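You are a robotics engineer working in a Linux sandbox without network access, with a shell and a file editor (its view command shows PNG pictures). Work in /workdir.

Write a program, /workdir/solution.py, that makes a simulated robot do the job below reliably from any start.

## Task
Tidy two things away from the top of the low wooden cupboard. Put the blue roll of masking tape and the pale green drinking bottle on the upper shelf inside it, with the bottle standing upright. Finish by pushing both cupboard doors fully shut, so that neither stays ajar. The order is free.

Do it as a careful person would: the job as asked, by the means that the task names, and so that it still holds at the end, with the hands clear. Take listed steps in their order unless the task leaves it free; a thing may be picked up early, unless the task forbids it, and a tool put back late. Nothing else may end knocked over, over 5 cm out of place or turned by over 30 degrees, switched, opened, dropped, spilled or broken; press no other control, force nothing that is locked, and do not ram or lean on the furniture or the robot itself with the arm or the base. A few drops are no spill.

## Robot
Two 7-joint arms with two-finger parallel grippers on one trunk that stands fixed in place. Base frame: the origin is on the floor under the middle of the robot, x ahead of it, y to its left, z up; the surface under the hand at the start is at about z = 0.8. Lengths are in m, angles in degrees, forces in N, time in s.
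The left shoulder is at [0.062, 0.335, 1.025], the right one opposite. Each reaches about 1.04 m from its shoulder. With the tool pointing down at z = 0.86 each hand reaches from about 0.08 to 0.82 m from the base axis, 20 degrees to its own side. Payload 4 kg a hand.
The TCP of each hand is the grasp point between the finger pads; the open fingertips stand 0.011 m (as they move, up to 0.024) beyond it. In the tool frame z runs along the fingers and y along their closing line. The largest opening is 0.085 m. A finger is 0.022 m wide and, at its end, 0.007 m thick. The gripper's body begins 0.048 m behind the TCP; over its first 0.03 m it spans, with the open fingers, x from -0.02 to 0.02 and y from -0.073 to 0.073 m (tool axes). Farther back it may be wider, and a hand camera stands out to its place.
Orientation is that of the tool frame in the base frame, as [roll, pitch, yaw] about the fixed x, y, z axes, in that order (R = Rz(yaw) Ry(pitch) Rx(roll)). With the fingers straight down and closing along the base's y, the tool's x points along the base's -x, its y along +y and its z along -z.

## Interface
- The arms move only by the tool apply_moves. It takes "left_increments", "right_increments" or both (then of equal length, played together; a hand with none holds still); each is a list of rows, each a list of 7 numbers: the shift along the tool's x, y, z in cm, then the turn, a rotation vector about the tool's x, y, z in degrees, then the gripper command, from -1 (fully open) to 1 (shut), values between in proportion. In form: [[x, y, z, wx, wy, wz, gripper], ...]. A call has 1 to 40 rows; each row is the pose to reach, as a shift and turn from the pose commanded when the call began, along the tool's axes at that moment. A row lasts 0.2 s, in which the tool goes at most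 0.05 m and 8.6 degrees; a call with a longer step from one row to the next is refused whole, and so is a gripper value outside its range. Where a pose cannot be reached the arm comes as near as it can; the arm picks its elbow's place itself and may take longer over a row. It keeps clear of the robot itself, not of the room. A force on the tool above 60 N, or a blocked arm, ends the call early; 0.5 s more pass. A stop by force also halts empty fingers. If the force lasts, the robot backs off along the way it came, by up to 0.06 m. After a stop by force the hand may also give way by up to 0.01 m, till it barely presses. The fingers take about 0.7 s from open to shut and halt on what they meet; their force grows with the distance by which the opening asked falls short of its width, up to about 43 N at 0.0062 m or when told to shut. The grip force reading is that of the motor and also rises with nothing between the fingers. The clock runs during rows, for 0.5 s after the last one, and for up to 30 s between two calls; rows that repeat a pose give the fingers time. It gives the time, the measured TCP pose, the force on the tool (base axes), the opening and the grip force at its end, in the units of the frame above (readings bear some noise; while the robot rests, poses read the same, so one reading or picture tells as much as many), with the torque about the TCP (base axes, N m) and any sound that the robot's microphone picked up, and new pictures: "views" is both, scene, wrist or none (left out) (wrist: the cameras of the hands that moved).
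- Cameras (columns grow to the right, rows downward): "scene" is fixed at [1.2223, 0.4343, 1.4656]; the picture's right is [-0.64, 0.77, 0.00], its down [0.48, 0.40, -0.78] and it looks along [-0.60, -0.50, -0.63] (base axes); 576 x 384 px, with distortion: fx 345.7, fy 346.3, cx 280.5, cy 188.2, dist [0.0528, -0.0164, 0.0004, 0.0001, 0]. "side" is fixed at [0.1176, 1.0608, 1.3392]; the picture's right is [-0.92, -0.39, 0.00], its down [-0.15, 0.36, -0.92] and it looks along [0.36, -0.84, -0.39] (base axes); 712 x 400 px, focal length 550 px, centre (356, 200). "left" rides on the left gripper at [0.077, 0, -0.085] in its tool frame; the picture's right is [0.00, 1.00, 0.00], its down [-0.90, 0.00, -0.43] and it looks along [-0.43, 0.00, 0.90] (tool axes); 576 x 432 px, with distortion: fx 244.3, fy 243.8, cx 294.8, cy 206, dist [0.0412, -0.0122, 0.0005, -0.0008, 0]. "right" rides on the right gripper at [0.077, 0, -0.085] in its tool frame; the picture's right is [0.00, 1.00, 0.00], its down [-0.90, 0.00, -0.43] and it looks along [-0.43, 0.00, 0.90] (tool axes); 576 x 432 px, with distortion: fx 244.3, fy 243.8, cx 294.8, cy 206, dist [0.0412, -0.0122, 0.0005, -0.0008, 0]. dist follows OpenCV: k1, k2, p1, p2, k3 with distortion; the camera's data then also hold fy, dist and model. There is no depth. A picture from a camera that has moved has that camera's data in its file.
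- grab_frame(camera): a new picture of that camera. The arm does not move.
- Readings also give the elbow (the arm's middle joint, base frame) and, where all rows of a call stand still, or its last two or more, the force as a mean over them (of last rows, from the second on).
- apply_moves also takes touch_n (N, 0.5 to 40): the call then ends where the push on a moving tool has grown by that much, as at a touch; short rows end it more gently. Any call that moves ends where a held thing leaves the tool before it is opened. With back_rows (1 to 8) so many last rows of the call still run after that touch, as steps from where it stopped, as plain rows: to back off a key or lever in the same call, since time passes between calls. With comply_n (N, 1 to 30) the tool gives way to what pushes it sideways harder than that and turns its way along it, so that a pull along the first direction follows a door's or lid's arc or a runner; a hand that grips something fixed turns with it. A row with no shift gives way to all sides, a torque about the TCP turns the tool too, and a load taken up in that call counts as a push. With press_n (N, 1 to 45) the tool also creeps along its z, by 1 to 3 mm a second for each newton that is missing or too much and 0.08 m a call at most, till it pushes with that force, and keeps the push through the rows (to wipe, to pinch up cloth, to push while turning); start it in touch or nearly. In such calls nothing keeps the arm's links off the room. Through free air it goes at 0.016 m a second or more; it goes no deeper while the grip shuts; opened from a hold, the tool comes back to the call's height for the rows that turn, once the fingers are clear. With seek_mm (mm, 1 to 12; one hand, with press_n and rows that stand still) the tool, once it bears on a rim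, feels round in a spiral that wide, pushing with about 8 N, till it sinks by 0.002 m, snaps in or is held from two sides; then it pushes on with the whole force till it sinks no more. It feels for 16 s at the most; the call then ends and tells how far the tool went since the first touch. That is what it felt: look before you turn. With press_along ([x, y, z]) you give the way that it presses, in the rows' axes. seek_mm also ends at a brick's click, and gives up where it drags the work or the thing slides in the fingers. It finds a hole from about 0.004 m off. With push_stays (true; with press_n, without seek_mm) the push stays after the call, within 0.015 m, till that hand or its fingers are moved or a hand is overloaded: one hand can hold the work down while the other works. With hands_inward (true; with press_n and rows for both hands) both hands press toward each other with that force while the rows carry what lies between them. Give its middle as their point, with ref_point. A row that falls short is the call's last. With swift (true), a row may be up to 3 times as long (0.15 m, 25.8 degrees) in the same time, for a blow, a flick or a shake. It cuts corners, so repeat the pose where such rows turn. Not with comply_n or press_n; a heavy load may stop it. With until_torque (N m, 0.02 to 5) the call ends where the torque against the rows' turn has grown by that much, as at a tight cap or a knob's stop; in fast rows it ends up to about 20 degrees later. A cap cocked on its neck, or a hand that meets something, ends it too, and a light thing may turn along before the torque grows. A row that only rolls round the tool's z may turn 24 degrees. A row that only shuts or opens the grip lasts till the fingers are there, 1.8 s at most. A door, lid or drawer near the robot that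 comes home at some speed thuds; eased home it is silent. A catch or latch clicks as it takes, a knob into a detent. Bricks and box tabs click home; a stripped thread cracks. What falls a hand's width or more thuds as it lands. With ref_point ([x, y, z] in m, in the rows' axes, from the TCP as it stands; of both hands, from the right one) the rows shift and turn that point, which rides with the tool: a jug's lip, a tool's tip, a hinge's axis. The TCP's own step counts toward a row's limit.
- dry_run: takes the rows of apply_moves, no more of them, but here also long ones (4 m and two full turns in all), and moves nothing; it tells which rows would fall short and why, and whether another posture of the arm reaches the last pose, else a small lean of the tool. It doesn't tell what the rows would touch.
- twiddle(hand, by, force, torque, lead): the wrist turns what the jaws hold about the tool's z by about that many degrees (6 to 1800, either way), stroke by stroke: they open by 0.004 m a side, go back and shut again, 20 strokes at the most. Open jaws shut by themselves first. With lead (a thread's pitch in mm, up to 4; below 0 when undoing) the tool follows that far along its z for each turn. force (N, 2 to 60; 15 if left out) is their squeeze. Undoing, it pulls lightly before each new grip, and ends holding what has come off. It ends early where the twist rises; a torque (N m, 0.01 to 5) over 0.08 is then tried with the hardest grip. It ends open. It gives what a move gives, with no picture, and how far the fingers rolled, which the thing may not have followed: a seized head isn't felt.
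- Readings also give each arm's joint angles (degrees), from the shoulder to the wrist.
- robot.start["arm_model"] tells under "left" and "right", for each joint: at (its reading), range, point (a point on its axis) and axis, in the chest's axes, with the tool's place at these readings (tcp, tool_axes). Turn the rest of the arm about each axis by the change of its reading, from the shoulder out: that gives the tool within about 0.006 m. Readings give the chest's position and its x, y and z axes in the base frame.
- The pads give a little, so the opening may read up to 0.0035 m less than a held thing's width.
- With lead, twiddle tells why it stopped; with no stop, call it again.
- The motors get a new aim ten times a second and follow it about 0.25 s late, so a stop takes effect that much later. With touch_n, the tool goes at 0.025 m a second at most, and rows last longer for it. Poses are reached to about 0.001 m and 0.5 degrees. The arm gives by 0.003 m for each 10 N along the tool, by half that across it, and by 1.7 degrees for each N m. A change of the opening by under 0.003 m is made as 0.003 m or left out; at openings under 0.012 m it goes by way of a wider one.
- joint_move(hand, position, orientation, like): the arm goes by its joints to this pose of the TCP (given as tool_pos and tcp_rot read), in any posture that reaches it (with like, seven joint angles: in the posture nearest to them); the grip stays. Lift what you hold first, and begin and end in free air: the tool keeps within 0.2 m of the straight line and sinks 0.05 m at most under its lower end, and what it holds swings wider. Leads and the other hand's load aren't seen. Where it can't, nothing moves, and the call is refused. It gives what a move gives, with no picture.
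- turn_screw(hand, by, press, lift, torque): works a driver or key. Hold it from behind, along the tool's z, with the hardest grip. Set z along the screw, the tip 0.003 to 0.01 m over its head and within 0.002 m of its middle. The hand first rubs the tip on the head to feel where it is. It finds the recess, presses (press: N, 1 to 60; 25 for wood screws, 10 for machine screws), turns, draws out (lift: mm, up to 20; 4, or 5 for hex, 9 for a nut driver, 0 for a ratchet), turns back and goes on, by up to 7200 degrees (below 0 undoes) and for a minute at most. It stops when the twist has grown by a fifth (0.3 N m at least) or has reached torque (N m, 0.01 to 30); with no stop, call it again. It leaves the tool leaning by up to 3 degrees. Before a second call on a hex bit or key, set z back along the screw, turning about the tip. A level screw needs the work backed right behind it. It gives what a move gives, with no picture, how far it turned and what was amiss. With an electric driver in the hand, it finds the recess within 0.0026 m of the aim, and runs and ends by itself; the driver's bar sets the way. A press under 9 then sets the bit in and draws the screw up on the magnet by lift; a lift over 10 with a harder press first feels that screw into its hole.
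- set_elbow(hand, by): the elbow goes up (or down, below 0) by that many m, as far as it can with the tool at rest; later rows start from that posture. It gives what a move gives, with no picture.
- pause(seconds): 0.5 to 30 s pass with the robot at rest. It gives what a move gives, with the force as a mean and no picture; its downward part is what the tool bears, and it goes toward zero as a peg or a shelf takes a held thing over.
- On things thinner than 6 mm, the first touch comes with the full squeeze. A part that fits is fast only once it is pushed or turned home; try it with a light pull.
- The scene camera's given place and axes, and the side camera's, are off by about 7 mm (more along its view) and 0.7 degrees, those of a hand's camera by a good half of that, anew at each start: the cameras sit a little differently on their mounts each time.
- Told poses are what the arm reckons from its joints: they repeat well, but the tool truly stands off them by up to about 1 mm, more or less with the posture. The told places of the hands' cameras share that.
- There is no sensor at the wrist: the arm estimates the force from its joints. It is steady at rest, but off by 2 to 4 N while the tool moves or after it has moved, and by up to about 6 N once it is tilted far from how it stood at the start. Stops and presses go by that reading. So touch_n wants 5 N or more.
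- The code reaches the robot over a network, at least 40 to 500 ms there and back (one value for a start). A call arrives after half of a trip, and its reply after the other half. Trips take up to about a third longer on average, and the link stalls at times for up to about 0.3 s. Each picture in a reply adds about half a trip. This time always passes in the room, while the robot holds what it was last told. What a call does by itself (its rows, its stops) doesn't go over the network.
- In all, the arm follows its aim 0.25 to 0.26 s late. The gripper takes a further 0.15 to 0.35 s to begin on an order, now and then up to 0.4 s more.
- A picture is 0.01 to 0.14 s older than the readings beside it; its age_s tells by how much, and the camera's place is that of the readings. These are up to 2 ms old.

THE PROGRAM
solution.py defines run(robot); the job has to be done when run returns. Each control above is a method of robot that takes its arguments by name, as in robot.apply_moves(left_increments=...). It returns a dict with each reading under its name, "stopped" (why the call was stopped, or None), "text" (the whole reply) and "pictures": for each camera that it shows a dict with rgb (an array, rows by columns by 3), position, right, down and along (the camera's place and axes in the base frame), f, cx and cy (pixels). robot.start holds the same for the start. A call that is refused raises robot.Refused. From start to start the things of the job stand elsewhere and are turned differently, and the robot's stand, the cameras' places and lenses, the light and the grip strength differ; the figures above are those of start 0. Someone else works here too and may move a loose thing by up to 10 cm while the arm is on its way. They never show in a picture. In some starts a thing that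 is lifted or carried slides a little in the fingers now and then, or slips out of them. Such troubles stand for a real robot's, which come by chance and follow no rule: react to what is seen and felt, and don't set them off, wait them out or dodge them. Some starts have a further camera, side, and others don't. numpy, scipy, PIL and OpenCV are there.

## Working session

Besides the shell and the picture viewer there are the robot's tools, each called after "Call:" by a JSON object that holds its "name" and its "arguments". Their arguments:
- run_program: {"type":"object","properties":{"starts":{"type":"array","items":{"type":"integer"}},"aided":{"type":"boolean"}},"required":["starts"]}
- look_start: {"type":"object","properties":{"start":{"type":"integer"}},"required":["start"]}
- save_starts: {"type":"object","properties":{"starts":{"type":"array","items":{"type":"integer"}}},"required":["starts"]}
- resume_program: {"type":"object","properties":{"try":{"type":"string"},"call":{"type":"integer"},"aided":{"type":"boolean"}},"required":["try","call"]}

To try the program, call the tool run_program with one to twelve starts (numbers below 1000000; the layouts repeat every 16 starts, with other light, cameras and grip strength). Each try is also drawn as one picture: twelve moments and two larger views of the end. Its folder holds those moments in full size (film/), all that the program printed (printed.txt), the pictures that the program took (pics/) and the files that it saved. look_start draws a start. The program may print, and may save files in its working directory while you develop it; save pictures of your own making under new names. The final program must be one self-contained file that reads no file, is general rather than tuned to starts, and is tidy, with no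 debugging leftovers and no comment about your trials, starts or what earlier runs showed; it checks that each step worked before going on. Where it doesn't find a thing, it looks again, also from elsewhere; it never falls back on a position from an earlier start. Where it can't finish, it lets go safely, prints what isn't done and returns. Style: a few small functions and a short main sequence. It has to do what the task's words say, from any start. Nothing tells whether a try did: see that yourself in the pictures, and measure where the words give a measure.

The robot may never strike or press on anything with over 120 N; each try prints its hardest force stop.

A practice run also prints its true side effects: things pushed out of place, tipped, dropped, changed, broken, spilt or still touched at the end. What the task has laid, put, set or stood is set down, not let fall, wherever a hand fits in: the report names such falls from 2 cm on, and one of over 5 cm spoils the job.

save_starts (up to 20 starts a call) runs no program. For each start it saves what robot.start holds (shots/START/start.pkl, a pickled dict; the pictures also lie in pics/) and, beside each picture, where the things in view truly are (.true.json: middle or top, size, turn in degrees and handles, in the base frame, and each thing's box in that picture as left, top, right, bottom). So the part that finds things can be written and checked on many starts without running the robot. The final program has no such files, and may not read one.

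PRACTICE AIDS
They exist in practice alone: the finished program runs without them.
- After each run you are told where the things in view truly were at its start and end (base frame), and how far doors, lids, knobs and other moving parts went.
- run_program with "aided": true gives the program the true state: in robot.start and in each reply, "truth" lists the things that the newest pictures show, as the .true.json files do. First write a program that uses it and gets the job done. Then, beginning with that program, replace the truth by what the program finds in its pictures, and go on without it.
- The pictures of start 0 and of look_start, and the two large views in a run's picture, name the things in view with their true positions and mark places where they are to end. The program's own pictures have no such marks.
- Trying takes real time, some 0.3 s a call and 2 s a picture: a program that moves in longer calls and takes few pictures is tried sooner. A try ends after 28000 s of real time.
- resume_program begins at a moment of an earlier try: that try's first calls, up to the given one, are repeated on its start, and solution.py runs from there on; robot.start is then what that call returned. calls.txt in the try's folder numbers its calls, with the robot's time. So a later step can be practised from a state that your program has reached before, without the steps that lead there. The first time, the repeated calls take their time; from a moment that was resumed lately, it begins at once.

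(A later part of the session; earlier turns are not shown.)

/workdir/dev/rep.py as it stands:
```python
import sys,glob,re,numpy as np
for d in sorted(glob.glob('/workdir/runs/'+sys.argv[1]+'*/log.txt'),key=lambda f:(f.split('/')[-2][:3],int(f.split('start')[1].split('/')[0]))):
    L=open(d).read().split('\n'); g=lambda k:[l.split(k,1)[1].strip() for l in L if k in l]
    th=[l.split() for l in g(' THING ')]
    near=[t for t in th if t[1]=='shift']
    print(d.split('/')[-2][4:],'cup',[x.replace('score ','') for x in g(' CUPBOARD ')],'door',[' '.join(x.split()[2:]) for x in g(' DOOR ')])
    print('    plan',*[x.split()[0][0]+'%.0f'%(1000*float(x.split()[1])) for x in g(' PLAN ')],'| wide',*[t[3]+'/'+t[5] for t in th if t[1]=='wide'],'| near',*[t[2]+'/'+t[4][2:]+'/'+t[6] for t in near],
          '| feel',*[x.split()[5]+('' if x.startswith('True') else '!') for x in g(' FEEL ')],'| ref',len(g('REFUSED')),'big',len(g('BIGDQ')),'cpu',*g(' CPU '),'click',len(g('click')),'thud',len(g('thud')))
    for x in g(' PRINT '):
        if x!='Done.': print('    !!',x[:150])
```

```bash
cd /workdir && ls && wc -l src/* && ls runs | tail -20 && python3 dev/rep.py 017 | head -150
```

```text
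dev
old
pics
runs
shots
solution.py
src
start0
   96 src/a_head.py
   78 src/b_things.py
  246 src/c_plan.py
  160 src/d_see.py
  140 src/e_job.py
  171 src/f_main.py
   96 src/z_dev.py
  987 total
015_start5
015_start7
016_start0
016_start10
016_start12
016_start2
016_start7
016_start9
017_start12
017_start14
017_start15
017_start18
017_start19
017_start20
017_start21
017_start22
017_start23
017_start24
017_start25
017_start7
start7 cup ['2 -9 -11 -0.1 0.55', '3 4 -5 0.3 0.62'] door ['62.0 1.62', '58.7 1.89', '60.4 0.73', '60.1 0.67']
    plan l40 l35 l35 l28 l14 r32 r-300 l22 l22 | wide 0.81/6 0.83/8 0.81/3 | near 3/77/3 2/77/2 0/71/2 2/68/1 0/79/2 1/76/2 1/73/1 1/75/1 2/60/2 7/89/2 1/90/1 1/89/1 0/84/1 3/84/2 | feel 144.3 28.5 32.2 44.1 42.3 | ref 0 big 0 cpu 93 click 2 thud 0
    !! Trying to shelve the bottle: stopped in row 24 (left hand): the held thing left the tool; the commanded pose is now the measured one
start12 cup ['2 -13 -1 0.6 0.57', '3 -9 -3 0.5 0.62'] door ['59.2 1.15', '61.6 1.55', '58.5 0.63', '61.4 0.67']
    plan l40 l35 l32 l32 l15 r33 r-347 l20 l20 | wide 0.80/1 0.94/2 0.90/2 | near 1/75/1 0/77/1 1/77/0 1/65/0 2/62/1 0/93/2 1/92/1 0/91/1 1/85/1 2/92/1 1/92/1 1/92/1 0/86/0 2/84/1 | feel 24.5 25.1 42.5 40.3 | ref 0 big 0 cpu 95 click 2 thud 0
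    !! Trying to shelve the tape: stopped in row 9 (left hand): the held thing left the tool; the commanded pose is now the measured one
start14 cup ['2 1 -5 -1.1 0.61', '3 -1 -8 -0.3 0.67'] door ['58.9 1.64', '60.7 2.16', '61.2 0.72', '63.0 0.66']
    plan l40 l-300 r13 r15 r21 l-50 r23 r39 r-4 l14 l14 | wide 0.85/2 0.85/8 | near 5/83/4 1/80/3 0/82/3 2/62/1 4/70/2 8/96/4 1/94/3 1/93/3 1/87/2 2/88/2 | feel 27.6 30.2 44.3 40.8 | ref 0 big 0 cpu 127 click 2 thud 0
start15 cup ['2 6 1 -1.1 0.57', '3 1 -1 -0.4 0.65'] door ['60.3 1.23', '59.1 2.15', '59.8 0.68', '62.8 0.57']
    plan l40 l-36 r21 r24 r-41 l40 l-12 r38 r40 r0 l15 l15 | wide 0.80/4 0.28/395 0.22/677 0.29/377 0.93/10 | near 3/76/2 1/75/1 0/75/1 0/61/1 0/68/2 9/93/1 0/92/1 0/92/1 0/89/1 1/87/1 | feel 30.4 28.2 36.8 34.9 | ref 0 big 0 cpu 120 click 2 thud 0
start18 cup ['2 4 -4 -0.7 0.61', '3 5 -4 -0.7 0.68'] door ['60.6 1.48', '58.7 2.19', '61.2 0.61', '61.5 0.66']
    plan l40 l-118 r17 r31 r35 r36 r40 r0 l15 l15 | wide 0.75/4 0.97/5 0.91/4 | near 5/76/4 1/77/4 0/76/3 1/66/2 1/71/4 6/94/3 1/94/2 50/13/99 2/94/3 1/92/2 0/93/2 0/85/2 4/86/2 | feel 26.1 39.8 38.7 37.5 | ref 0 big 0 cpu 114 click 2 thud 0
    !! Trying to shelve the tape: the tape is no longer where it was
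start19 cup ['2 -6 8 -0.5 0.58', '3 -4 -3 0.1 0.65'] door ['56.4 0.96', '61.0 1.37', '60.0 0.69', '60.5 0.69']
    plan l40 l35 l30 l30 l20 r26 r-300 l20 l20 | wide 0.80/2 0.27/325 0.95/5 0.98/1 | near 3/74/1 1/76/0 1/74/1 0/62/1 2/58/1 6/95/1 1/94/1 28/90/17 1/92/2 1/92/1 0/92/1 0/88/1 7/86/2 | feel 53.3 48.0 41.3 42.6 | ref 0 big 1 cpu 99 click 2 thud 0
    !! Trying to shelve the tape: the tape is no longer where it was
start20 cup ['2 -7 -8 -0.4 0.57', '3 -5 -7 0.4 0.64'] door ['57.8 1.88', '60.1 2.11', '60.1 0.77', '61.8 0.54']
    plan l40 l35 l35 l35 l16 r33 r-300 l21 l21 | wide 0.82/5 0.98/4 0.79/2 | near 4/79/2 1/78/1 1/78/1 1/70/1 1/80/2 1/78/2 1/76/1 1/72/1 1/56/1 1/93/4 2/92/2 0/92/2 0/90/2 3/88/1 | feel 202.6 27.7 30.5 45.8 43.5 | ref 0 big 0 cpu 98 click 2 thud 0
    !! Trying to shelve the bottle: stopped in row 5 (left hand): the held thing left the tool; the commanded pose is now the measured one
start21 cup ['2 7 -4 -0.1 0.60', '3 6 -2 -0.6 0.68'] door ['59.9 1.24', '59.0 2.23', '61.3 0.70', '60.4 0.53']
    plan l40 l-39 r-7 r30 r35 r36 r35 r39 r0 l15 l16 | wide 0.78/5 0.41/8 0.23/365 0.90/6 0.74/2 0.92/2 | near 7/76/2 2/75/2 1/74/2 1/59/3 3/57/2 7/94/2 1/90/2 0/89/2 1/80/2 1/92/2 0/91/2 0/89/2 1/84/2 1/93/2 0/93/2 0/91/2 1/84/2 4/82/3 | feel 28.4 40.2 37.8 37.5 | ref 0 big 0 cpu 128 click 2 thud 0
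    !! Trying to shelve the tape: stopped in row 16 (right hand): the held thing left the tool; the commanded pose is now the measured one
    !! Trying to shelve the tape: stopped in row 4 (right hand): the held thing left the tool; the commanded pose is now the measured one
start22 cup ['2 -7 4 -0.9 0.58', '3 0 2 -0.5 0.66'] door ['60.5 1.12', '59.8 2.14', '59.2 0.66', '65.2 0.55']
    plan l40 l-34 r35 r34 r38 r0 l14 l15 | wide 0.75/4 0.91/5 | near 6/76/2 1/76/1 1/75/1 2/63/1 2/59/1 6/95/1 1/93/1 0/91/1 0/81/1 3/83/1 | feel 24.8 26.1 34.4 33.0 | ref 0 big 0 cpu 86 click 2 thud 0
start23 cup ['2 3 -3 -0.9 0.57', '3 3 -2 -0.6 0.64'] door ['59.5 1.73', '59.5 1.95', '60.8 0.78', '59.5 0.69']
    plan l40 l35 l36 l16 r31 r-300 l20 l20 | wide 0.78/2 0.79/1 | near 0/77/2 0/74/2 1/70/2 1/69/2 4/57/1 3/92/2 0/90/2 0/89/2 0/84/2 2/84/1 | feel 25.5 33.1 38.2 40.2 | ref 0 big 0 cpu 77 click 2 thud 0
start24 cup ['2 13 -0 -1.0 0.55', '3 4 -3 -0.4 0.63'] door ['60.0 1.84', '60.8 1.95', '61.3 0.62', '60.7 0.56']
    plan l40 l35 l24 l21 r34 r-374 l20 l20 | wide 0.81/6 0.94/8 | near 4/81/2 1/78/2 1/76/1 1/68/1 1/63/2 6/92/3 1/92/2 0/92/1 1/86/1 2/85/1 | feel 31.4 24.1 39.3 40.1 | ref 0 big 0 cpu 81 click 2 thud 0
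start25 cup ['2 12 -4 -0.4 0.69', '3 -3 -6 -0.3 0.71'] door ['58.9 1.54', '62.4 1.82', '60.4 0.61', '61.2 0.61']
    plan l40 l35 l36 l19 r25 r-300 l16 l16 | wide 0.77/3 0.59/9 0.97/2 | near 0/74/3 1/73/2 1/71/2 1/66/2 0/66/2 5/93/3 0/93/3 1/93/2 0/88/2 3/87/1 | feel 25.5 25.2 41.9 44.5 | ref 0 big 0 cpu 79 click 2 thud 0
```

```bash
cd /workdir && cat src/a_head.py src/b_things.py src/c_plan.py
```

```text
"""Put the bottle and the tape on the cupboard's upper shelf, then push both doors shut.

Poses are 4x4 matrices in the base frame; lengths are in m and angles in degrees, but postures in
radians. The cupboard's own frame has its origin on the floor midway between the hinges, x toward
the left door, y out of the front and z up.
"""
from dataclasses import dataclass
from functools import partial
from itertools import product

import cv2
import numpy as np
from numpy.linalg import inv, norm
from scipy.ndimage import map_coordinates
from scipy.spatial.transform import Rotation

DOORS = {"right": -1, "left": 1}
WIDEST = 0.085

# The cupboard's measures, in its own frame.
HALF_WIDTH, FRONT, BACK, TOP, BOARD = 0.4, -0.019, -0.419, 0.8, 0.018
SHELF, SHELF_FRONT = 0.449, -0.035
DOOR_WIDTH, DOOR_FOOT = 0.397, 0.083


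class Trouble(Exception):
    """A step did not work."""


# ---------------------------------------------------------------- geometry

def placed(position, rotation):
    pose = np.tile(np.eye(4), np.shape(position)[:-1] + (1, 1))
    pose[..., :3, :3], pose[..., :3, 3] = rotation.as_matrix(), position
    return pose


def frame(x=0.0, y=0.0, z=0.0, yaw=0.0, pitch=0.0):
    """A pose, or a stack of them where the arguments are arrays."""
    values = np.stack(np.broadcast_arrays(x, y, z, yaw, pitch), -1)
    return placed(values[..., :3], Rotation.from_euler("ZY", values[..., 3:], degrees=True))


def tool(x, y, z, yaw, pitch):
    """The tool at a point, heading along yaw and pitch degrees below level, its camera on top."""
    return frame(x, y, z, yaw, pitch) @ np.array([[0, 0, 1, 0], [0, -1, 0, 0], [1, 0, 0, 0], [0, 0, 0, 1]])


def apply(pose, points):
    return np.asarray(points) @ np.swapaxes(pose[..., :3, :3], -1, -2) + pose[..., None, :3, 3]


def apart(a, b):
    return norm(a[:3, 3] - b[:3, 3])


def grid(*axes):
    return np.stack(np.meshgrid(*axes, indexing="ij"), -1).reshape(-1, len(axes))


def turn_between(a, b):
    """The rotation vector, in the outer frame, that takes a's axes to b's."""
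    return Rotation.from_matrix(b[..., :3, :3] @ np.swapaxes(a[..., :3, :3], -1, -2)).as_rotvec()


def straight(a, b, step, turn):
    """Evenly spaced poses after a, up to b; a and b may be stacks of poses."""
    shift, spin = b[..., :3, 3] - a[..., :3, 3], turn_between(a, b)
    count = int(max(norm(shift, axis=-1).max() / step, np.degrees(norm(spin, axis=-1).max()) / turn)) + 1
    poses = np.repeat(a[None], count, 0)
    for pose, part in zip(poses, np.arange(1, count + 1) / count):
        pose[..., :3, 3] += part * shift
        pose[..., :3, :3] = Rotation.from_rotvec(part * spin).as_matrix() @ a[..., :3, :3]
    return poses


def box(pose, corner, opposite):
    """An obstacle between two corners in a frame: the map into its own axes, and its half sizes."""
    return inv(pose @ frame(*np.add(corner, opposite) / 2)), np.abs(np.subtract(corner, opposite)) / 2


def clearance(centres, radii, boxes):
    """For each set of spheres, the smallest gap to any of the boxes (below 0 where they overlap)."""
    points = np.concatenate([centres, np.ones_like(centres[..., :1])], -1).swapaxes(1, 2).astype(np.float32, "C")
    nearest = np.inf
    for into, half in boxes:
        beyond = np.abs(np.float32(into[..., :3, :]) @ points).swapaxes(0, 1).copy() - np.float32(half[:, None, None])
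        outside = np.sqrt(np.square(np.maximum(beyond, 0)).sum(0))
        nearest = np.minimum(nearest, outside + np.minimum(beyond.max(0), 0))
    return (nearest - radii).min(1)


def door_frame(side, angle):
    """On the hinge: x runs along the door to its free edge, and -side * y out of its outer face."""
    return frame(side * (HALF_WIDTH - 0.0015), 0, 0, 90 + side * (90 - angle))


# ---------------------------------------------------------------- the things and the room

@dataclass(frozen=True, eq=False)
class Thing:
    """A round thing. Its frame has its origin in the middle of its foot and z along its axis."""
    name: str
    outline: tuple      # (height, radius) from the foot up
    grip_width: float   # what lies between the shut fingers
    opening: float      # of the fingers round it
    grip_point: tuple   # the TCP: ahead of the axis, to its side, above the foot
    pitches: tuple      # range of the tool's slope
    stand_off: tuple    # where the hand comes from: back, up
    depths: tuple       # range of its places on the shelf

    @property
    def radius(self):
        return max(radius for _, radius in self.outline)

    @property
    def height(self):
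        return self.outline[-1][0]

    def box(self, pose):
        return box(pose, (-self.radius, -self.radius, 0), (self.radius, self.radius, self.height))

    def spheres(self):
        """Spheres (x, y, z, radius) that cover it."""
        if self.height > self.radius:
            return np.array([(0, 0, z, self.radius) for z in np.linspace(0.03, self.height - 0.03, 5)])
        ring = self.radius - self.height / 2
        return np.array([(ring * np.cos(a), ring * np.sin(a), self.height / 2, 0.6 * self.height)
                         for a in np.radians(range(0, 360, 45))])


BOTTLE = Thing("bottle", ((0, 0.033), (0.004, 0.035), (0.155, 0.035), (0.176, 0.025), (0.201, 0.025)),
               0.07, WIDEST, (-0.004, 0, 0.127), (12, 24), (0.14, 0.03), (-0.27, -0.215))
TAPE = Thing("tape", ((0, 0.056), (0.025, 0.056)),
             0.02, 0.044, (-0.009, 0.045, 0.029), (45, 60), (0.05, 0.09), (-0.15, -0.11))
THINGS = (BOTTLE, TAPE)  # the one that goes deeper comes first


@dataclass
class Room:
    """What has been seen so far."""
    cupboard: np.ndarray
    doors: dict      # side: angle
    clutter: list    # boxes round what stays on the top and the shelf
    waiting: dict    # thing still on the top: its pose, or None while that isn't known

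    def door_boxes(self, side, angle):
        hinge = self.cupboard @ door_frame(side, angle)
        return [box(hinge, (0, 0, 0), (DOOR_WIDTH, side * BOARD, TOP)),
                box(hinge, (0.345, 0, 0.58), (0.361, -side * 0.045, 0.755))]

    def boxes(self, but=None, loose=True):
        """All that the arm keeps off, but for one door; with loose, the waiting things may be anywhere on the top."""
        layer = max([thing.height for thing in self.waiting if loose], default=0)
        corners = [((-3, -2, 0), (3, BACK - 0.005, 3)),  # the wall
                   ((0.54, -1, 0), (2, 0.1, 1.4)),       # the furniture beside
                   ((-0.5, 0.69, 0), (2, 2, 0.9)),       # the furniture opposite
                   ((-HALF_WIDTH, BACK, TOP - BOARD), (HALF_WIDTH, FRONT, TOP + layer)),
                   ((-HALF_WIDTH, BACK, 0), (HALF_WIDTH, SHELF_FRONT, SHELF))]
        corners += [((side * (HALF_WIDTH - BOARD), BACK, 0), (side * HALF_WIDTH, FRONT, TOP)) for side in (-1, 1)]
        boxes = [box(self.cupboard, *pair) for pair in corners] + self.clutter
        for side, angle in self.doors.items():
            boxes += self.door_boxes(side, angle) if side != but else []
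        return boxes


# The robot's own platform, mast and two arm bases, and the space behind it that no camera looks at.
TRUNK = [box(np.eye(4), *pair) for pair in (
    ((-0.13, -0.46, 0), (0.15, 0.46, 0.745)), ((-0.12, -0.06, 0), (0, 0.06, 2)),
    ((0.01, 0.28, 0), (0.11, 0.38, 1.07)), ((0.01, -0.28, 0), (0.11, -0.38, 1.07)), ((-2, -2, 0), (-0.12, 2, 3)))]

# Until the room has been seen, the arms stay high up and close to the robot.
UNSEEN = [box(np.eye(4), (0.2, -2, 0), (2, 2, TOP + BOTTLE.height))] + [
    box(frame(yaw=yaw), (0.64, -2, 0), (2, 2, 3)) for yaw in (-90, -45, 0, 90)]

# ---------------------------------------------------------------- the arms and their routes

AMPLE, GOOD_GAP, LEAST_GAP = 0.04, 0.024, 0.005  # gaps between the arm and the room


def fingertip(opening):
    """How far the fingers' ends stand beyond the TCP."""
    return 0.024 - 0.013 * (opening / WIDEST) ** 2


def hand_spheres(opening, fingers=True):
    """Spheres (x, y, z, radius) that cover the gripper and its cameras, in the tool's frame."""
    spheres = [(0, 0, z, 0.043) for z in (-0.11, -0.15, -0.19, -0.23)]
    spheres += [(0, 0, -0.07, 0.028), (0.082, 0, -0.092, 0.024), (-0.042, 0, -0.1, 0.026)]
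    for side in (-1, 1):
        spheres += [(0.058, side * 0.025, -0.145, 0.027), (0, side * 0.048, -0.07, 0.027),
                    (0, side * (0.016 + 0.46 * opening), -0.045, 0.022)]
        if fingers:
            spheres += [(0, side * (opening / 2 + 0.003), fingertip(opening) - back, 0.012) for back in (0.01, 0.032)]
    return np.array(spheres)


def with_load(spheres, thing, in_hand):
    """The hand's spheres and those of a thing that it holds, for a stack of ways to hold it."""
    own = thing.spheres()
    both = np.tile(np.vstack([spheres, own]), (len(in_hand), 1, 1))
    both[:, len(spheres):, :3] = apply(in_hand, own[:, :3])
    return both


class Arm:
    """One arm's kinematics, for many postures at once."""

    # Spheres on the links: from joint, to joint, share of the way, radius with some to spare.
    LINKS = ([(1, 3, part, 0.065) for part in (0.45, 0.62, 0.8)] + [(3, 3, 0, 0.08)]
             + [(3, 5, part, 0.058) for part in (0.2, 0.4, 0.6, 0.8)] + [(5, 5, 0, 0.065)])

    def __init__(self, start, hand):
        model = start["arm_model"][hand]
        chest = placed(start["chest position"], Rotation.from_matrix(np.transpose(start["chest axes"])))
        self.tcp = chest @ placed(model["tcp"], Rotation.from_matrix(np.transpose(model["tool_axes"])))
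        self.points = apply(chest, model["point"])
        self.at, self.limits = np.radians(model["at"]), np.radians(model["range"]).T
        self.axes = np.array(model["axis"]) @ chest[:3, :3].T
        self.axes /= norm(self.axes, axis=1, keepdims=True)
        self.twists = np.zeros((7, 4, 4))
        self.twists[:, :3, :3] = np.cross(np.eye(3), self.axes[:, None])
        self.twists[:, :3, 3] = np.cross(self.points, self.axes)

    def forward(self, q):
        """The tool's poses, and the joints' points and axes."""
        link, points, axes = np.eye(4)[None], [], []
        for point, axis, twist, angle in zip(self.points, self.axes, self.twists, (q - self.at).T[..., None, None]):
            link = link @ (np.eye(4) + np.sin(angle) * twist + (1 - np.cos(angle)) * (twist @ twist))
            points.append(link[:, :3, :3] @ point + link[:, :3, 3])
            axes.append(link[:, :3, :3] @ axis)
        return link @ self.tcp, np.stack(points, 1), np.stack(axes, 1)

    def toward(self, q, goals, damping=1e-4):
        """The least joint motion toward the goals, which is how the robot follows its rows."""
        pose, points, axes = self.forward(q)
        error = np.hstack([goals[:, :3, 3] - pose[:, :3, 3], turn_between(pose, goals)])
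        jacobian = np.concatenate([np.cross(axes, pose[:, None, :3, 3] - points), axes], 2)
        gram = np.swapaxes(jacobian, 1, 2) @ jacobian + damping * np.eye(6)
        step = (jacobian @ np.linalg.solve(gram, error[..., None]))[..., 0]
        return step * np.minimum(1, 0.6 / (norm(step, axis=1, keepdims=True) + 1e-9))

    def reach(self, q, goals):
        """Postures at the goals, found from the seeds q; some may not get there."""
        for _ in range(14):
            q = q + self.toward(q, goals, 1e-3)
            q = np.clip((q + np.pi) % (2 * np.pi) - np.pi, *self.limits)
        return q

    def spheres(self, q, on_tool):
        pose, points, _ = self.forward(q)
        links = np.stack([points[:, a] + part * (points[:, b] - points[:, a]) for a, b, part, _ in self.LINKS], 1)
        radii = on_tool[0, :, 3] if on_tool.ndim == 3 else on_tool[:, 3]
        return np.hstack([links, apply(pose, on_tool[..., :3])]), np.r_[[link[3] for link in self.LINKS], radii]

    def slack(self, q):
        """The joints' room to their ends, counted as a gap: 2 mm for each degree beyond 8."""
        return 0.002 * (np.degrees(np.minimum(q - self.limits[0], self.limits[1] - q).min(1)) - 8)

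    def margins(self, q, legs):
        """The least gap on each leg, when the legs are played one after the other from the postures q."""
        margins = np.full((len(legs), len(q)), AMPLE)
        for least, leg in zip(margins, legs):
            for goals in straight(self.forward(q)[0], leg.goal, 0.045, 12):
                step = self.toward(q, goals)
                rest = self.toward(q + step, goals)
                q = q + step + rest
                smooth = 0.2 * np.minimum(0.6 - norm(step, axis=1), 0.3 - 3 * norm(rest, axis=1))
                gap = clearance(*self.spheres(q, leg.on_tool), leg.boxes)
                least[:] = np.minimum.reduce([least, smooth, gap, self.slack(q)])
        return margins.T


@dataclass
class Leg:
    """A straight move of a stack of routes: where it ends, and what must not meet on the way."""
    goal: np.ndarray
    on_tool: np.ndarray
    boxes: list
    cost: float = 0


def evolve(genes, judge, spread, rounds, rng):
    """Breed rows of numbers toward a low cost; judge gives the rows that count, mended, and their costs."""
    for share in np.geomspace(1, 0.07, rounds):
        genes, costs = judge(genes)
        elite = genes[np.argsort(costs)[:30]]
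        parents = rng.choice(elite, 200)
        genes = np.vstack([elite, parents + share * spread * rng.normal(size=parents.shape)])
    return genes[0]


def best_route(arm, now, choices, legs_of, rng):
    """A first posture and the free choices (name: range) that give a route wide gaps."""
    seeds = np.radians([[-90, 0, -60, 40, -150, -100, -150], [90, 70, 60, 120, 150, 100, 150]])
    low, high = np.hstack([seeds, np.transpose(list(choices.values()))])

    def judge(genes):
        picks = np.clip(genes, low, high)[:, 7:]
        goals = legs_of(**dict(zip(choices, picks.T)))[0].goal
        q = arm.reach(genes[:, :7], goals)
        mirrored = q[:, 1] < 0.1  # such postures only repeat others, with two joints half a turn round
        miss = norm(arm.forward(q)[0] - goals, axis=(1, 2)) + mirrored
        q, picks, miss = (values[miss <= max(0.002, miss.min())] for values in (q, picks, miss))
        legs = legs_of(**dict(zip(choices, picks.T)))
        costs = norm(AMPLE - arm.margins(q, legs), 4, axis=1) + sum(leg.cost for leg in legs)
        return np.hstack([q, picks]), costs + miss + 0.001 * norm(q - now, axis=1)

    best = evolve(rng.uniform(low, high, (900, len(low))), judge, 0.15 * (high - low), 22, rng)
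    return best[:7], dict(zip(choices, best[7:]))


def least_gap(arm, posture, route, legs_of):
    legs = legs_of(**{name: np.array([value]) for name, value in route.items()})
    return arm.margins(posture[None], legs).min()


def joint_path(arm, start, goal, on_tool, boxes, rng):
    """Three postures, the last of them the goal, that lead there from the start on a short and clear way."""

    def trace(vias):
        corners = np.broadcast_arrays(start, vias[:, :7], vias[:, 7:], goal)
        paths = np.vstack([np.linspace(a, b, 9) for a, b in zip(corners, corners[1:])])
        gaps = np.array([clearance(*arm.spheres(q, on_tool), boxes) for q in paths])
        return gaps, norm(np.diff(paths, axis=0), axis=2).sum(0)

    def judge(vias):
        vias = np.clip(vias, *np.tile(arm.limits + [[0.1], [-0.1]], 2))
        gaps, length = trace(vias)
        return vias, norm(np.maximum(2 * AMPLE - gaps, 0), 4, axis=0) + 0.015 * length

    direct = np.linspace(start, goal, 4)[1:3].ravel()
    vias = evolve(direct + np.linspace(0, 0.9, 400)[:, None] * rng.normal(size=(400, 14)), judge, 0.3, 10, rng)
    gaps = trace(vias[None])[0][:, 0]
    if gaps.min() < min(LEAST_GAP, gaps[0] - 0.002, gaps[-1] - 0.002):
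        raise Trouble("there is no clear way for the arm")
    return vias[:7], vias[7:], goal


CAMERA = frame(0.077, 0, -0.085, pitch=-25.5)  # in the tool's frame, looking along its own z
FROM_FRONT = dict(yaw=(-96, -76), pitch=(45, 47), distance=(0.7, 0.74))
FROM_ABOVE = dict(yaw=(-120, -40), pitch=(55, 70), distance=(0.5, 0.6))


def view_legs(aim, boxes, own, yaw, pitch, distance):
    goal = aim @ tool(0, 0, 0, yaw, pitch) @ frame(z=-distance) @ inv(CAMERA)
    return [Leg(goal, hand_spheres(0), own + boxes)]


def grip_pose(thing, pitch, side):
    """The tool's pose in the frame of the thing that it holds."""
    ahead, aside, up = thing.grip_point
    return tool(ahead, np.sign(side) * aside, up, 0, pitch)


HOVER = 0.04  # how high a thing is carried over the shelf


def shelving_choices(thing):
    return dict(pitch=thing.pitches, side=(-1, 1), pick_yaw=(-180, 60), lift=(TAPE.height + 0.02, 0.1),
                high_x=(-0.15, 0.2), high_y=(0.05, 0.16), high_yaw=(-150, -10),
                low_x=(-0.15, 0.2), low_y=(0.05, 0.16), low_yaw=(-150, -20),
                x=(-0.08, 0.08), y=thing.depths, yaw=(-150, -20))


def shelving_poses(room, thing, pitch, side, pick_yaw, lift,
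                   high_x, high_y, high_yaw, low_x, low_y, low_yaw, x, y, yaw):
    """The tool's stations from the thing on the top to its place on the shelf, and that place."""
    grip, (back, up) = grip_pose(thing, pitch, side), thing.stand_off
    foot = (inv(room.cupboard) @ room.waiting[thing])[:3, 3]
    source, place = frame(*foot, pick_yaw), frame(x, y, SHELF, yaw)
    stations = dict(above=source @ frame(-back - 0.03, 0, up + 0.12), ready=source @ frame(-back, 0, up),
                    near=source @ frame(-0.5 * back, 0, 0.5 * up), grasp=source,
                    lifted=source @ frame(z=lift), high=frame(high_x, high_y, TOP + lift, high_yaw),
                    low=frame(low_x, low_y, SHELF + HOVER, low_yaw),
                    hover=place @ frame(z=HOVER), down=place, clear=place @ frame(-0.6 * back, 0, 0.6 * up))
    return {name: room.cupboard @ pose @ grip for name, pose in stations.items()}, room.cupboard @ place


def shelving_legs(room, thing, own, **choices):
    at, place = shelving_poses(room, thing, **choices)
    bare, opened = hand_spheres(thing.opening, fingers=False), hand_spheres(thing.opening)
    loaded = with_load(hand_spheres(thing.grip_width), thing, inv(at["down"]) @ place)
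    others = own + room.boxes(loose=False)
    before, after = others + [thing.box(room.waiting[thing])], others + [thing.box(place)]
    return [Leg(at["above"], opened, own + room.boxes()), Leg(at["ready"], opened, before),
            Leg(at["grasp"], bare, others), Leg(at["lifted"], bare, others, cost=0.1 * choices["lift"]),
            Leg(at["high"], loaded, others), Leg(at["low"], loaded, others), Leg(at["hover"], loaded, others),
            Leg(at["down"], bare, others), Leg(at["down"], loaded, room.clutter),
            Leg(at["clear"], bare, others), Leg(at["low"], opened, after), Leg(at["high"], opened, others)]


PUSH_CHOICES = dict(radius=(0.22, 0.375), height=(0.7, 0.782), pitch=(10, 70),
                    first_yaw=(-140, 40), last_yaw=(-150, -30))
FINGERTIP = 0.019  # from the TCP to the middle of the shut fingers' ends


def push_pose(room, side, angle, gap, radius, height, pitch, first_yaw, last_yaw):
    """The shut fingertips this far off the outer face of a door that stands at this angle."""
    tip = (door_frame(side, angle) @ frame(radius, -side * (gap + 0.009), height))[..., :3, 3]
    yaw = last_yaw + (first_yaw - last_yaw) * angle / max(room.doors[side], 45)
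    return room.cupboard @ tool(*tip.T, yaw, pitch) @ frame(z=-FINGERTIP)


def push_poses(room, side, **choices):
    """The tool's stations for shutting a door: three to get behind it, those on its arc, one to leave."""
    start = room.doors[side]
    behind = push_pose(room, side, start, 0.04, **choices)
    arc = {angle: push_pose(room, side, angle, 0, **choices) for angle in np.linspace(start, 0, int(start / 5) + 2)}
    return frame(z=0.1) @ behind @ frame(z=-0.04), behind, arc, push_pose(room, side, 0, 0.09, **choices)


def push_legs(room, side, own, **choices):
    above, behind, arc, clear = push_poses(room, side, **choices)
    bare, shut = hand_spheres(0, fingers=False), hand_spheres(0)
    others = own + room.boxes(but=side)
    return ([Leg(goal, shut, own + room.boxes()) for goal in (above, behind)]
            + [Leg(goal, bare, others + room.door_boxes(side, angle)) for angle, goal in arc.items()]
            + [Leg(clear, bare, others + room.door_boxes(side, 0))])
```

```bash
cd /workdir && cat src/d_see.py
```

```text
# ---------------------------------------------------------------- seeing

# Hues, as weights on the logarithms of red, green and blue; their steps don't change with the light.
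WOODEN, GREEN, BLUE, RED, DARK = (0.5, 0.5, -1), (-1, 2, -1), (-0.3, 0, 0.3), (1, -1, 0), (-0.1, -0.1, -0.1)
FULL_STEP = 0.15


class View:
    """A picture and its camera."""

    def __init__(self, picture, shift=0):
        self.logs = np.log(cv2.GaussianBlur(np.float32(picture["rgb"]), (0, 0), 0.8) + 8)
        self.eye = np.array(picture["position"]) + shift
        self.axes = np.array([picture["right"], picture["down"], picture["along"]])
        self.focal = np.array([picture["f"], picture.get("fy", picture["f"])])
        self.centre = np.array([picture["cx"], picture["cy"]])
        self.dist = picture.get("dist", np.zeros(5))

    def pixels(self, points):
        x, y, z = self.axes @ (points - self.eye).T
        x, y = np.array([x, y]) / np.maximum(z, np.hypot(x, y) / 1.8)
        (k1, k2, p1, p2, k3), r2 = self.dist, x * x + y * y
        bulge = 1 + r2 * (k1 + r2 * (k2 + r2 * k3)) + 2 * (p1 * y + p2 * x)
        return np.column_stack([x * bulge + p2 * r2, y * bulge + p1 * r2]) * self.focal + self.centre

    def hue(self, weights, points):
        """The hue where the points show; nan for those that are hidden or outside the picture."""
        return map_coordinates(self.logs @ np.float32(weights), self.pixels(points).T[::-1], order=1, cval=np.nan)

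    def hide_fingers(self, pose, opening):
        half, tip = opening / 2, fingertip(opening) + 0.001
        parts = (grid((-0.012, 0.012), (half - 0.001, half + 0.009), (tip, tip - 0.04)),
                 grid([0.012], (half, half + 0.015), (tip - 0.008, tip - 0.045)),
                 [(0.012, half, tip - 0.04), (0.012, half + 0.032, tip - 0.042),
                  (0.012, 0.063 + half / 2, -0.058), (0.012, half / 2, -0.058)],
                 grid([0.012], (0, 0.05), (-0.046, -0.06)))
        for part, side in product(parts, (-1, 1)):
            corners = self.pixels(apply(pose, np.multiply(part, (1, side, 1))))
            cv2.fillConvexPoly(self.logs, cv2.convexHull(np.int32(corners.round())), (np.nan,) * 3)


class Solid:
    """A body of one hue, given by its edges: for each, its middle and the normals of its two faces."""

    def __init__(self, hue, *parts):
        self.hue = hue
        self.points, *normals = np.hstack(parts)
        self.normals = np.array(normals)

    def match(self, view, poses, reach):
        """For each pose, how well the outline lies on a step in hue, from -1 to 1."""
        eyes = apply(inv(poses), [view.eye])[:, 0]
        facing = eyes @ self.normals.swapaxes(1, 2) - (self.normals * self.points).sum(2)[:, None]
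        which, edge = np.nonzero(facing[0] * facing[1] < 0)
        out = (np.abs(facing[::-1, which, edge, None]) * self.normals[:, edge]).sum(0)
        out *= (np.maximum(reach, 2 * norm(eyes, axis=1) / view.focal[0])[which] / norm(out, axis=1))[:, None]
        ends = apply(poses[which], self.points[edge, None] + out[:, None] * [[-1], [1]])
        inner, outer = view.hue(self.hue, ends.reshape(-1, 3)).reshape(-1, 2).T
        steps = np.tanh((inner - outer) / FULL_STEP)
        counts = np.bincount(which, np.where(np.isnan(steps), 0.3, 1), len(poses))
        return np.bincount(which, np.nan_to_num(steps), len(poses)) / np.maximum(counts, 1)


def edges(ring, outline):
    """The edges of a body whose cross section is a ring of points, scaled at each (height, scale)."""
    middle, levels = np.mean(ring, 0), [(outline[0][0], 0), *outline, (outline[-1][0], 0)]
    mesh = np.array([[(*(middle + (point - middle) * scale), z) for point in ring] for z, scale in levels])
    onward = np.roll(mesh, -1, 1)
    faces = np.cross(onward[1:] - mesh[:-1], mesh[1:] - onward[:-1])
    faces /= norm(faces, axis=2, keepdims=True)
    rims = [(mesh + onward)[1:-1] / 2, faces[:-1], faces[1:]]
    seams = [(mesh[:-1] + mesh[1:]) / 2, faces, np.roll(faces, 1, 1)]
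    both = np.hstack([rims, seams]).reshape(3, -1, 3)
    return both[:, norm(both[1] - both[2], axis=1) > 0.01]


def box_edges(corner, opposite, spacing, layers=1):
    (x0, y0, z0), (x1, y1, z1) = np.sort([corner, opposite], 0)
    corners = np.array([(x0, y0), (x1, y0), (x1, y1), (x0, y1), (x0, y0)])
    ring = np.vstack([np.linspace(a, b, int(norm(b - a) / spacing) + 1, endpoint=False)
                      for a, b in zip(corners, corners[1:])])
    return edges(ring, [(z, 1) for z in np.linspace(z0, z1, layers + 1)])


def round_edges(thing):
    heights, radii = np.transpose(thing.outline)
    levels, angles = np.union1d(heights, np.arange(0.02, thing.height - 0.05, 0.015)), np.radians(range(0, 360, 15))
    return edges(np.column_stack([np.cos(angles), np.sin(angles)]), list(zip(levels, np.interp(levels, heights, radii))))


SOLIDS = {BOTTLE: Solid(GREEN, round_edges(BOTTLE)), TAPE: Solid(BLUE, round_edges(TAPE))}
DEGREES_PER_M = 150  # a turn that moves a far corner about as much as a shift does


def fit(views, solid, pose_of, ranges, step, finest=0.0004):
    """The values whose pose matches best, and that match; ranges hold (low, high, units per m)."""
    units = np.array(ranges)[:, 2]
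    values = grid(*(np.arange(low, high + step * unit, step * unit) for low, high, unit in ranges))
    while True:
        scores = np.hstack([sum(solid.match(view, pose_of(*part.T), step) for view in views)
                            for part in np.array_split(values, len(values) // 2000 + 1)])
        best = values[np.argsort(-scores)[:20]]
        if step < finest:
            return best[0], scores.max()
        step /= 2
        values = best[:, None] + step * units * grid(*[(-1, 0, 1)] * len(units))
        values = np.unique(values.reshape(-1, len(units)).round(6), axis=0)


def camera_error(picture, pose):
    """How far a hand's camera sits off its told place, in the tool's axes, as its open pads show."""
    tip = fingertip(WIDEST)
    pads = Solid(DARK, *(box_edges((-0.011, side * WIDEST / 2, tip - 0.0375),
                                   (0.011, side * (WIDEST / 2 + 0.0005), tip), 0.002, 10) for side in (-1, 1)))
    return fit([View(picture)], pads, lambda x, y, z: pose @ frame(-x, -y, -z),
               [(-0.018, 0.018, 1), (-0.012, 0.012, 1), (-0.024, 0.024, 1)], 0.002, 0.0002)


def find_cupboard(views):
    """The cupboard's rough pose, wherever it stands before the robot; its front is on the robot's side."""
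    half = (FRONT - BACK) / 2
    top = Solid(WOODEN, box_edges((-HALF_WIDTH, -half, TOP - BOARD), (HALF_WIDTH, half, TOP), 0.09))
    (x, y, yaw), _ = fit(views, top, lambda x, y, yaw: frame(x, y, 0, yaw),
                         [(0.3, 1.1, 1), (-0.8, 0.8, 1), (0, 175, DEGREES_PER_M)], 0.04, 0.006)
    poses = frame(x, y, 0, yaw + np.array([0, 180])) @ frame(y=half - FRONT)
    return poses[np.argmax(inv(poses)[:, 1, 3])]


def refine_cupboard(views, rough):
    top = Solid(WOODEN, box_edges((-HALF_WIDTH, BACK, TOP - BOARD), (HALF_WIDTH, FRONT, TOP), 0.015))
    (x, y, yaw), score = fit(views, top, lambda x, y, yaw: rough @ frame(x, y, 0, yaw),
                             [(-0.06, 0.06, 1), (-0.06, 0.06, 1), (-8, 8, DEGREES_PER_M)], 0.012)
    return rough @ frame(x, y, 0, yaw), score / len(views)


def door_angle(views, cupboard, side):
    """The angle at which an open door's outline shows best, and how well."""
    door = Solid(WOODEN, box_edges((0, 0, DOOR_FOOT), (DOOR_WIDTH, side * BOARD, TOP - 0.002), 0.01, 15))
    (angle,), score = fit(views, door, lambda angle: cupboard @ door_frame(side, angle),
                          [(0, 110, DEGREES_PER_M)], 0.008)
    return angle, score


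def find_thing(view, thing, middle, across, deep):
    """Where the thing stands upright within so much of a middle, and how well it matches there."""
    (x, y), score = fit([view], SOLIDS[thing], lambda x, y: middle @ frame(x, y),
                        [(-across, across, 1), (-deep, deep, 1)], 0.01)
    return middle @ frame(x, y), score


def find_clutter(view, cupboard, hue, excess, level, height, low, high):
    """Boxes, one for each 0.1 m of its width, round what stands out in hue from a surface between two corners."""
    xs, ys = (np.arange(a, b, 0.005) for a, b in zip(low, high))
    hues = view.hue(hue, apply(cupboard, grid(xs, ys, [level + 0.6 * height]))).reshape(len(xs), len(ys))
    marked = cv2.morphologyEx(np.uint8(hues > np.nanmedian(hues) + excess), cv2.MORPH_OPEN, np.ones((3, 3)))
    count, labels = cv2.connectedComponents(marked)
    patches = [low + 0.005 * np.argwhere(labels == label) for label in range(1, count)]
    strips = [patch[(patch[:, 0] - patch[0, 0]) // 0.1 == k] for patch in patches if len(patch) > 60 for k in range(8)]
    return [box(cupboard, (*strip.min(0), level), (*strip.max(0), level + height)) for strip in strips if len(strip)]
```

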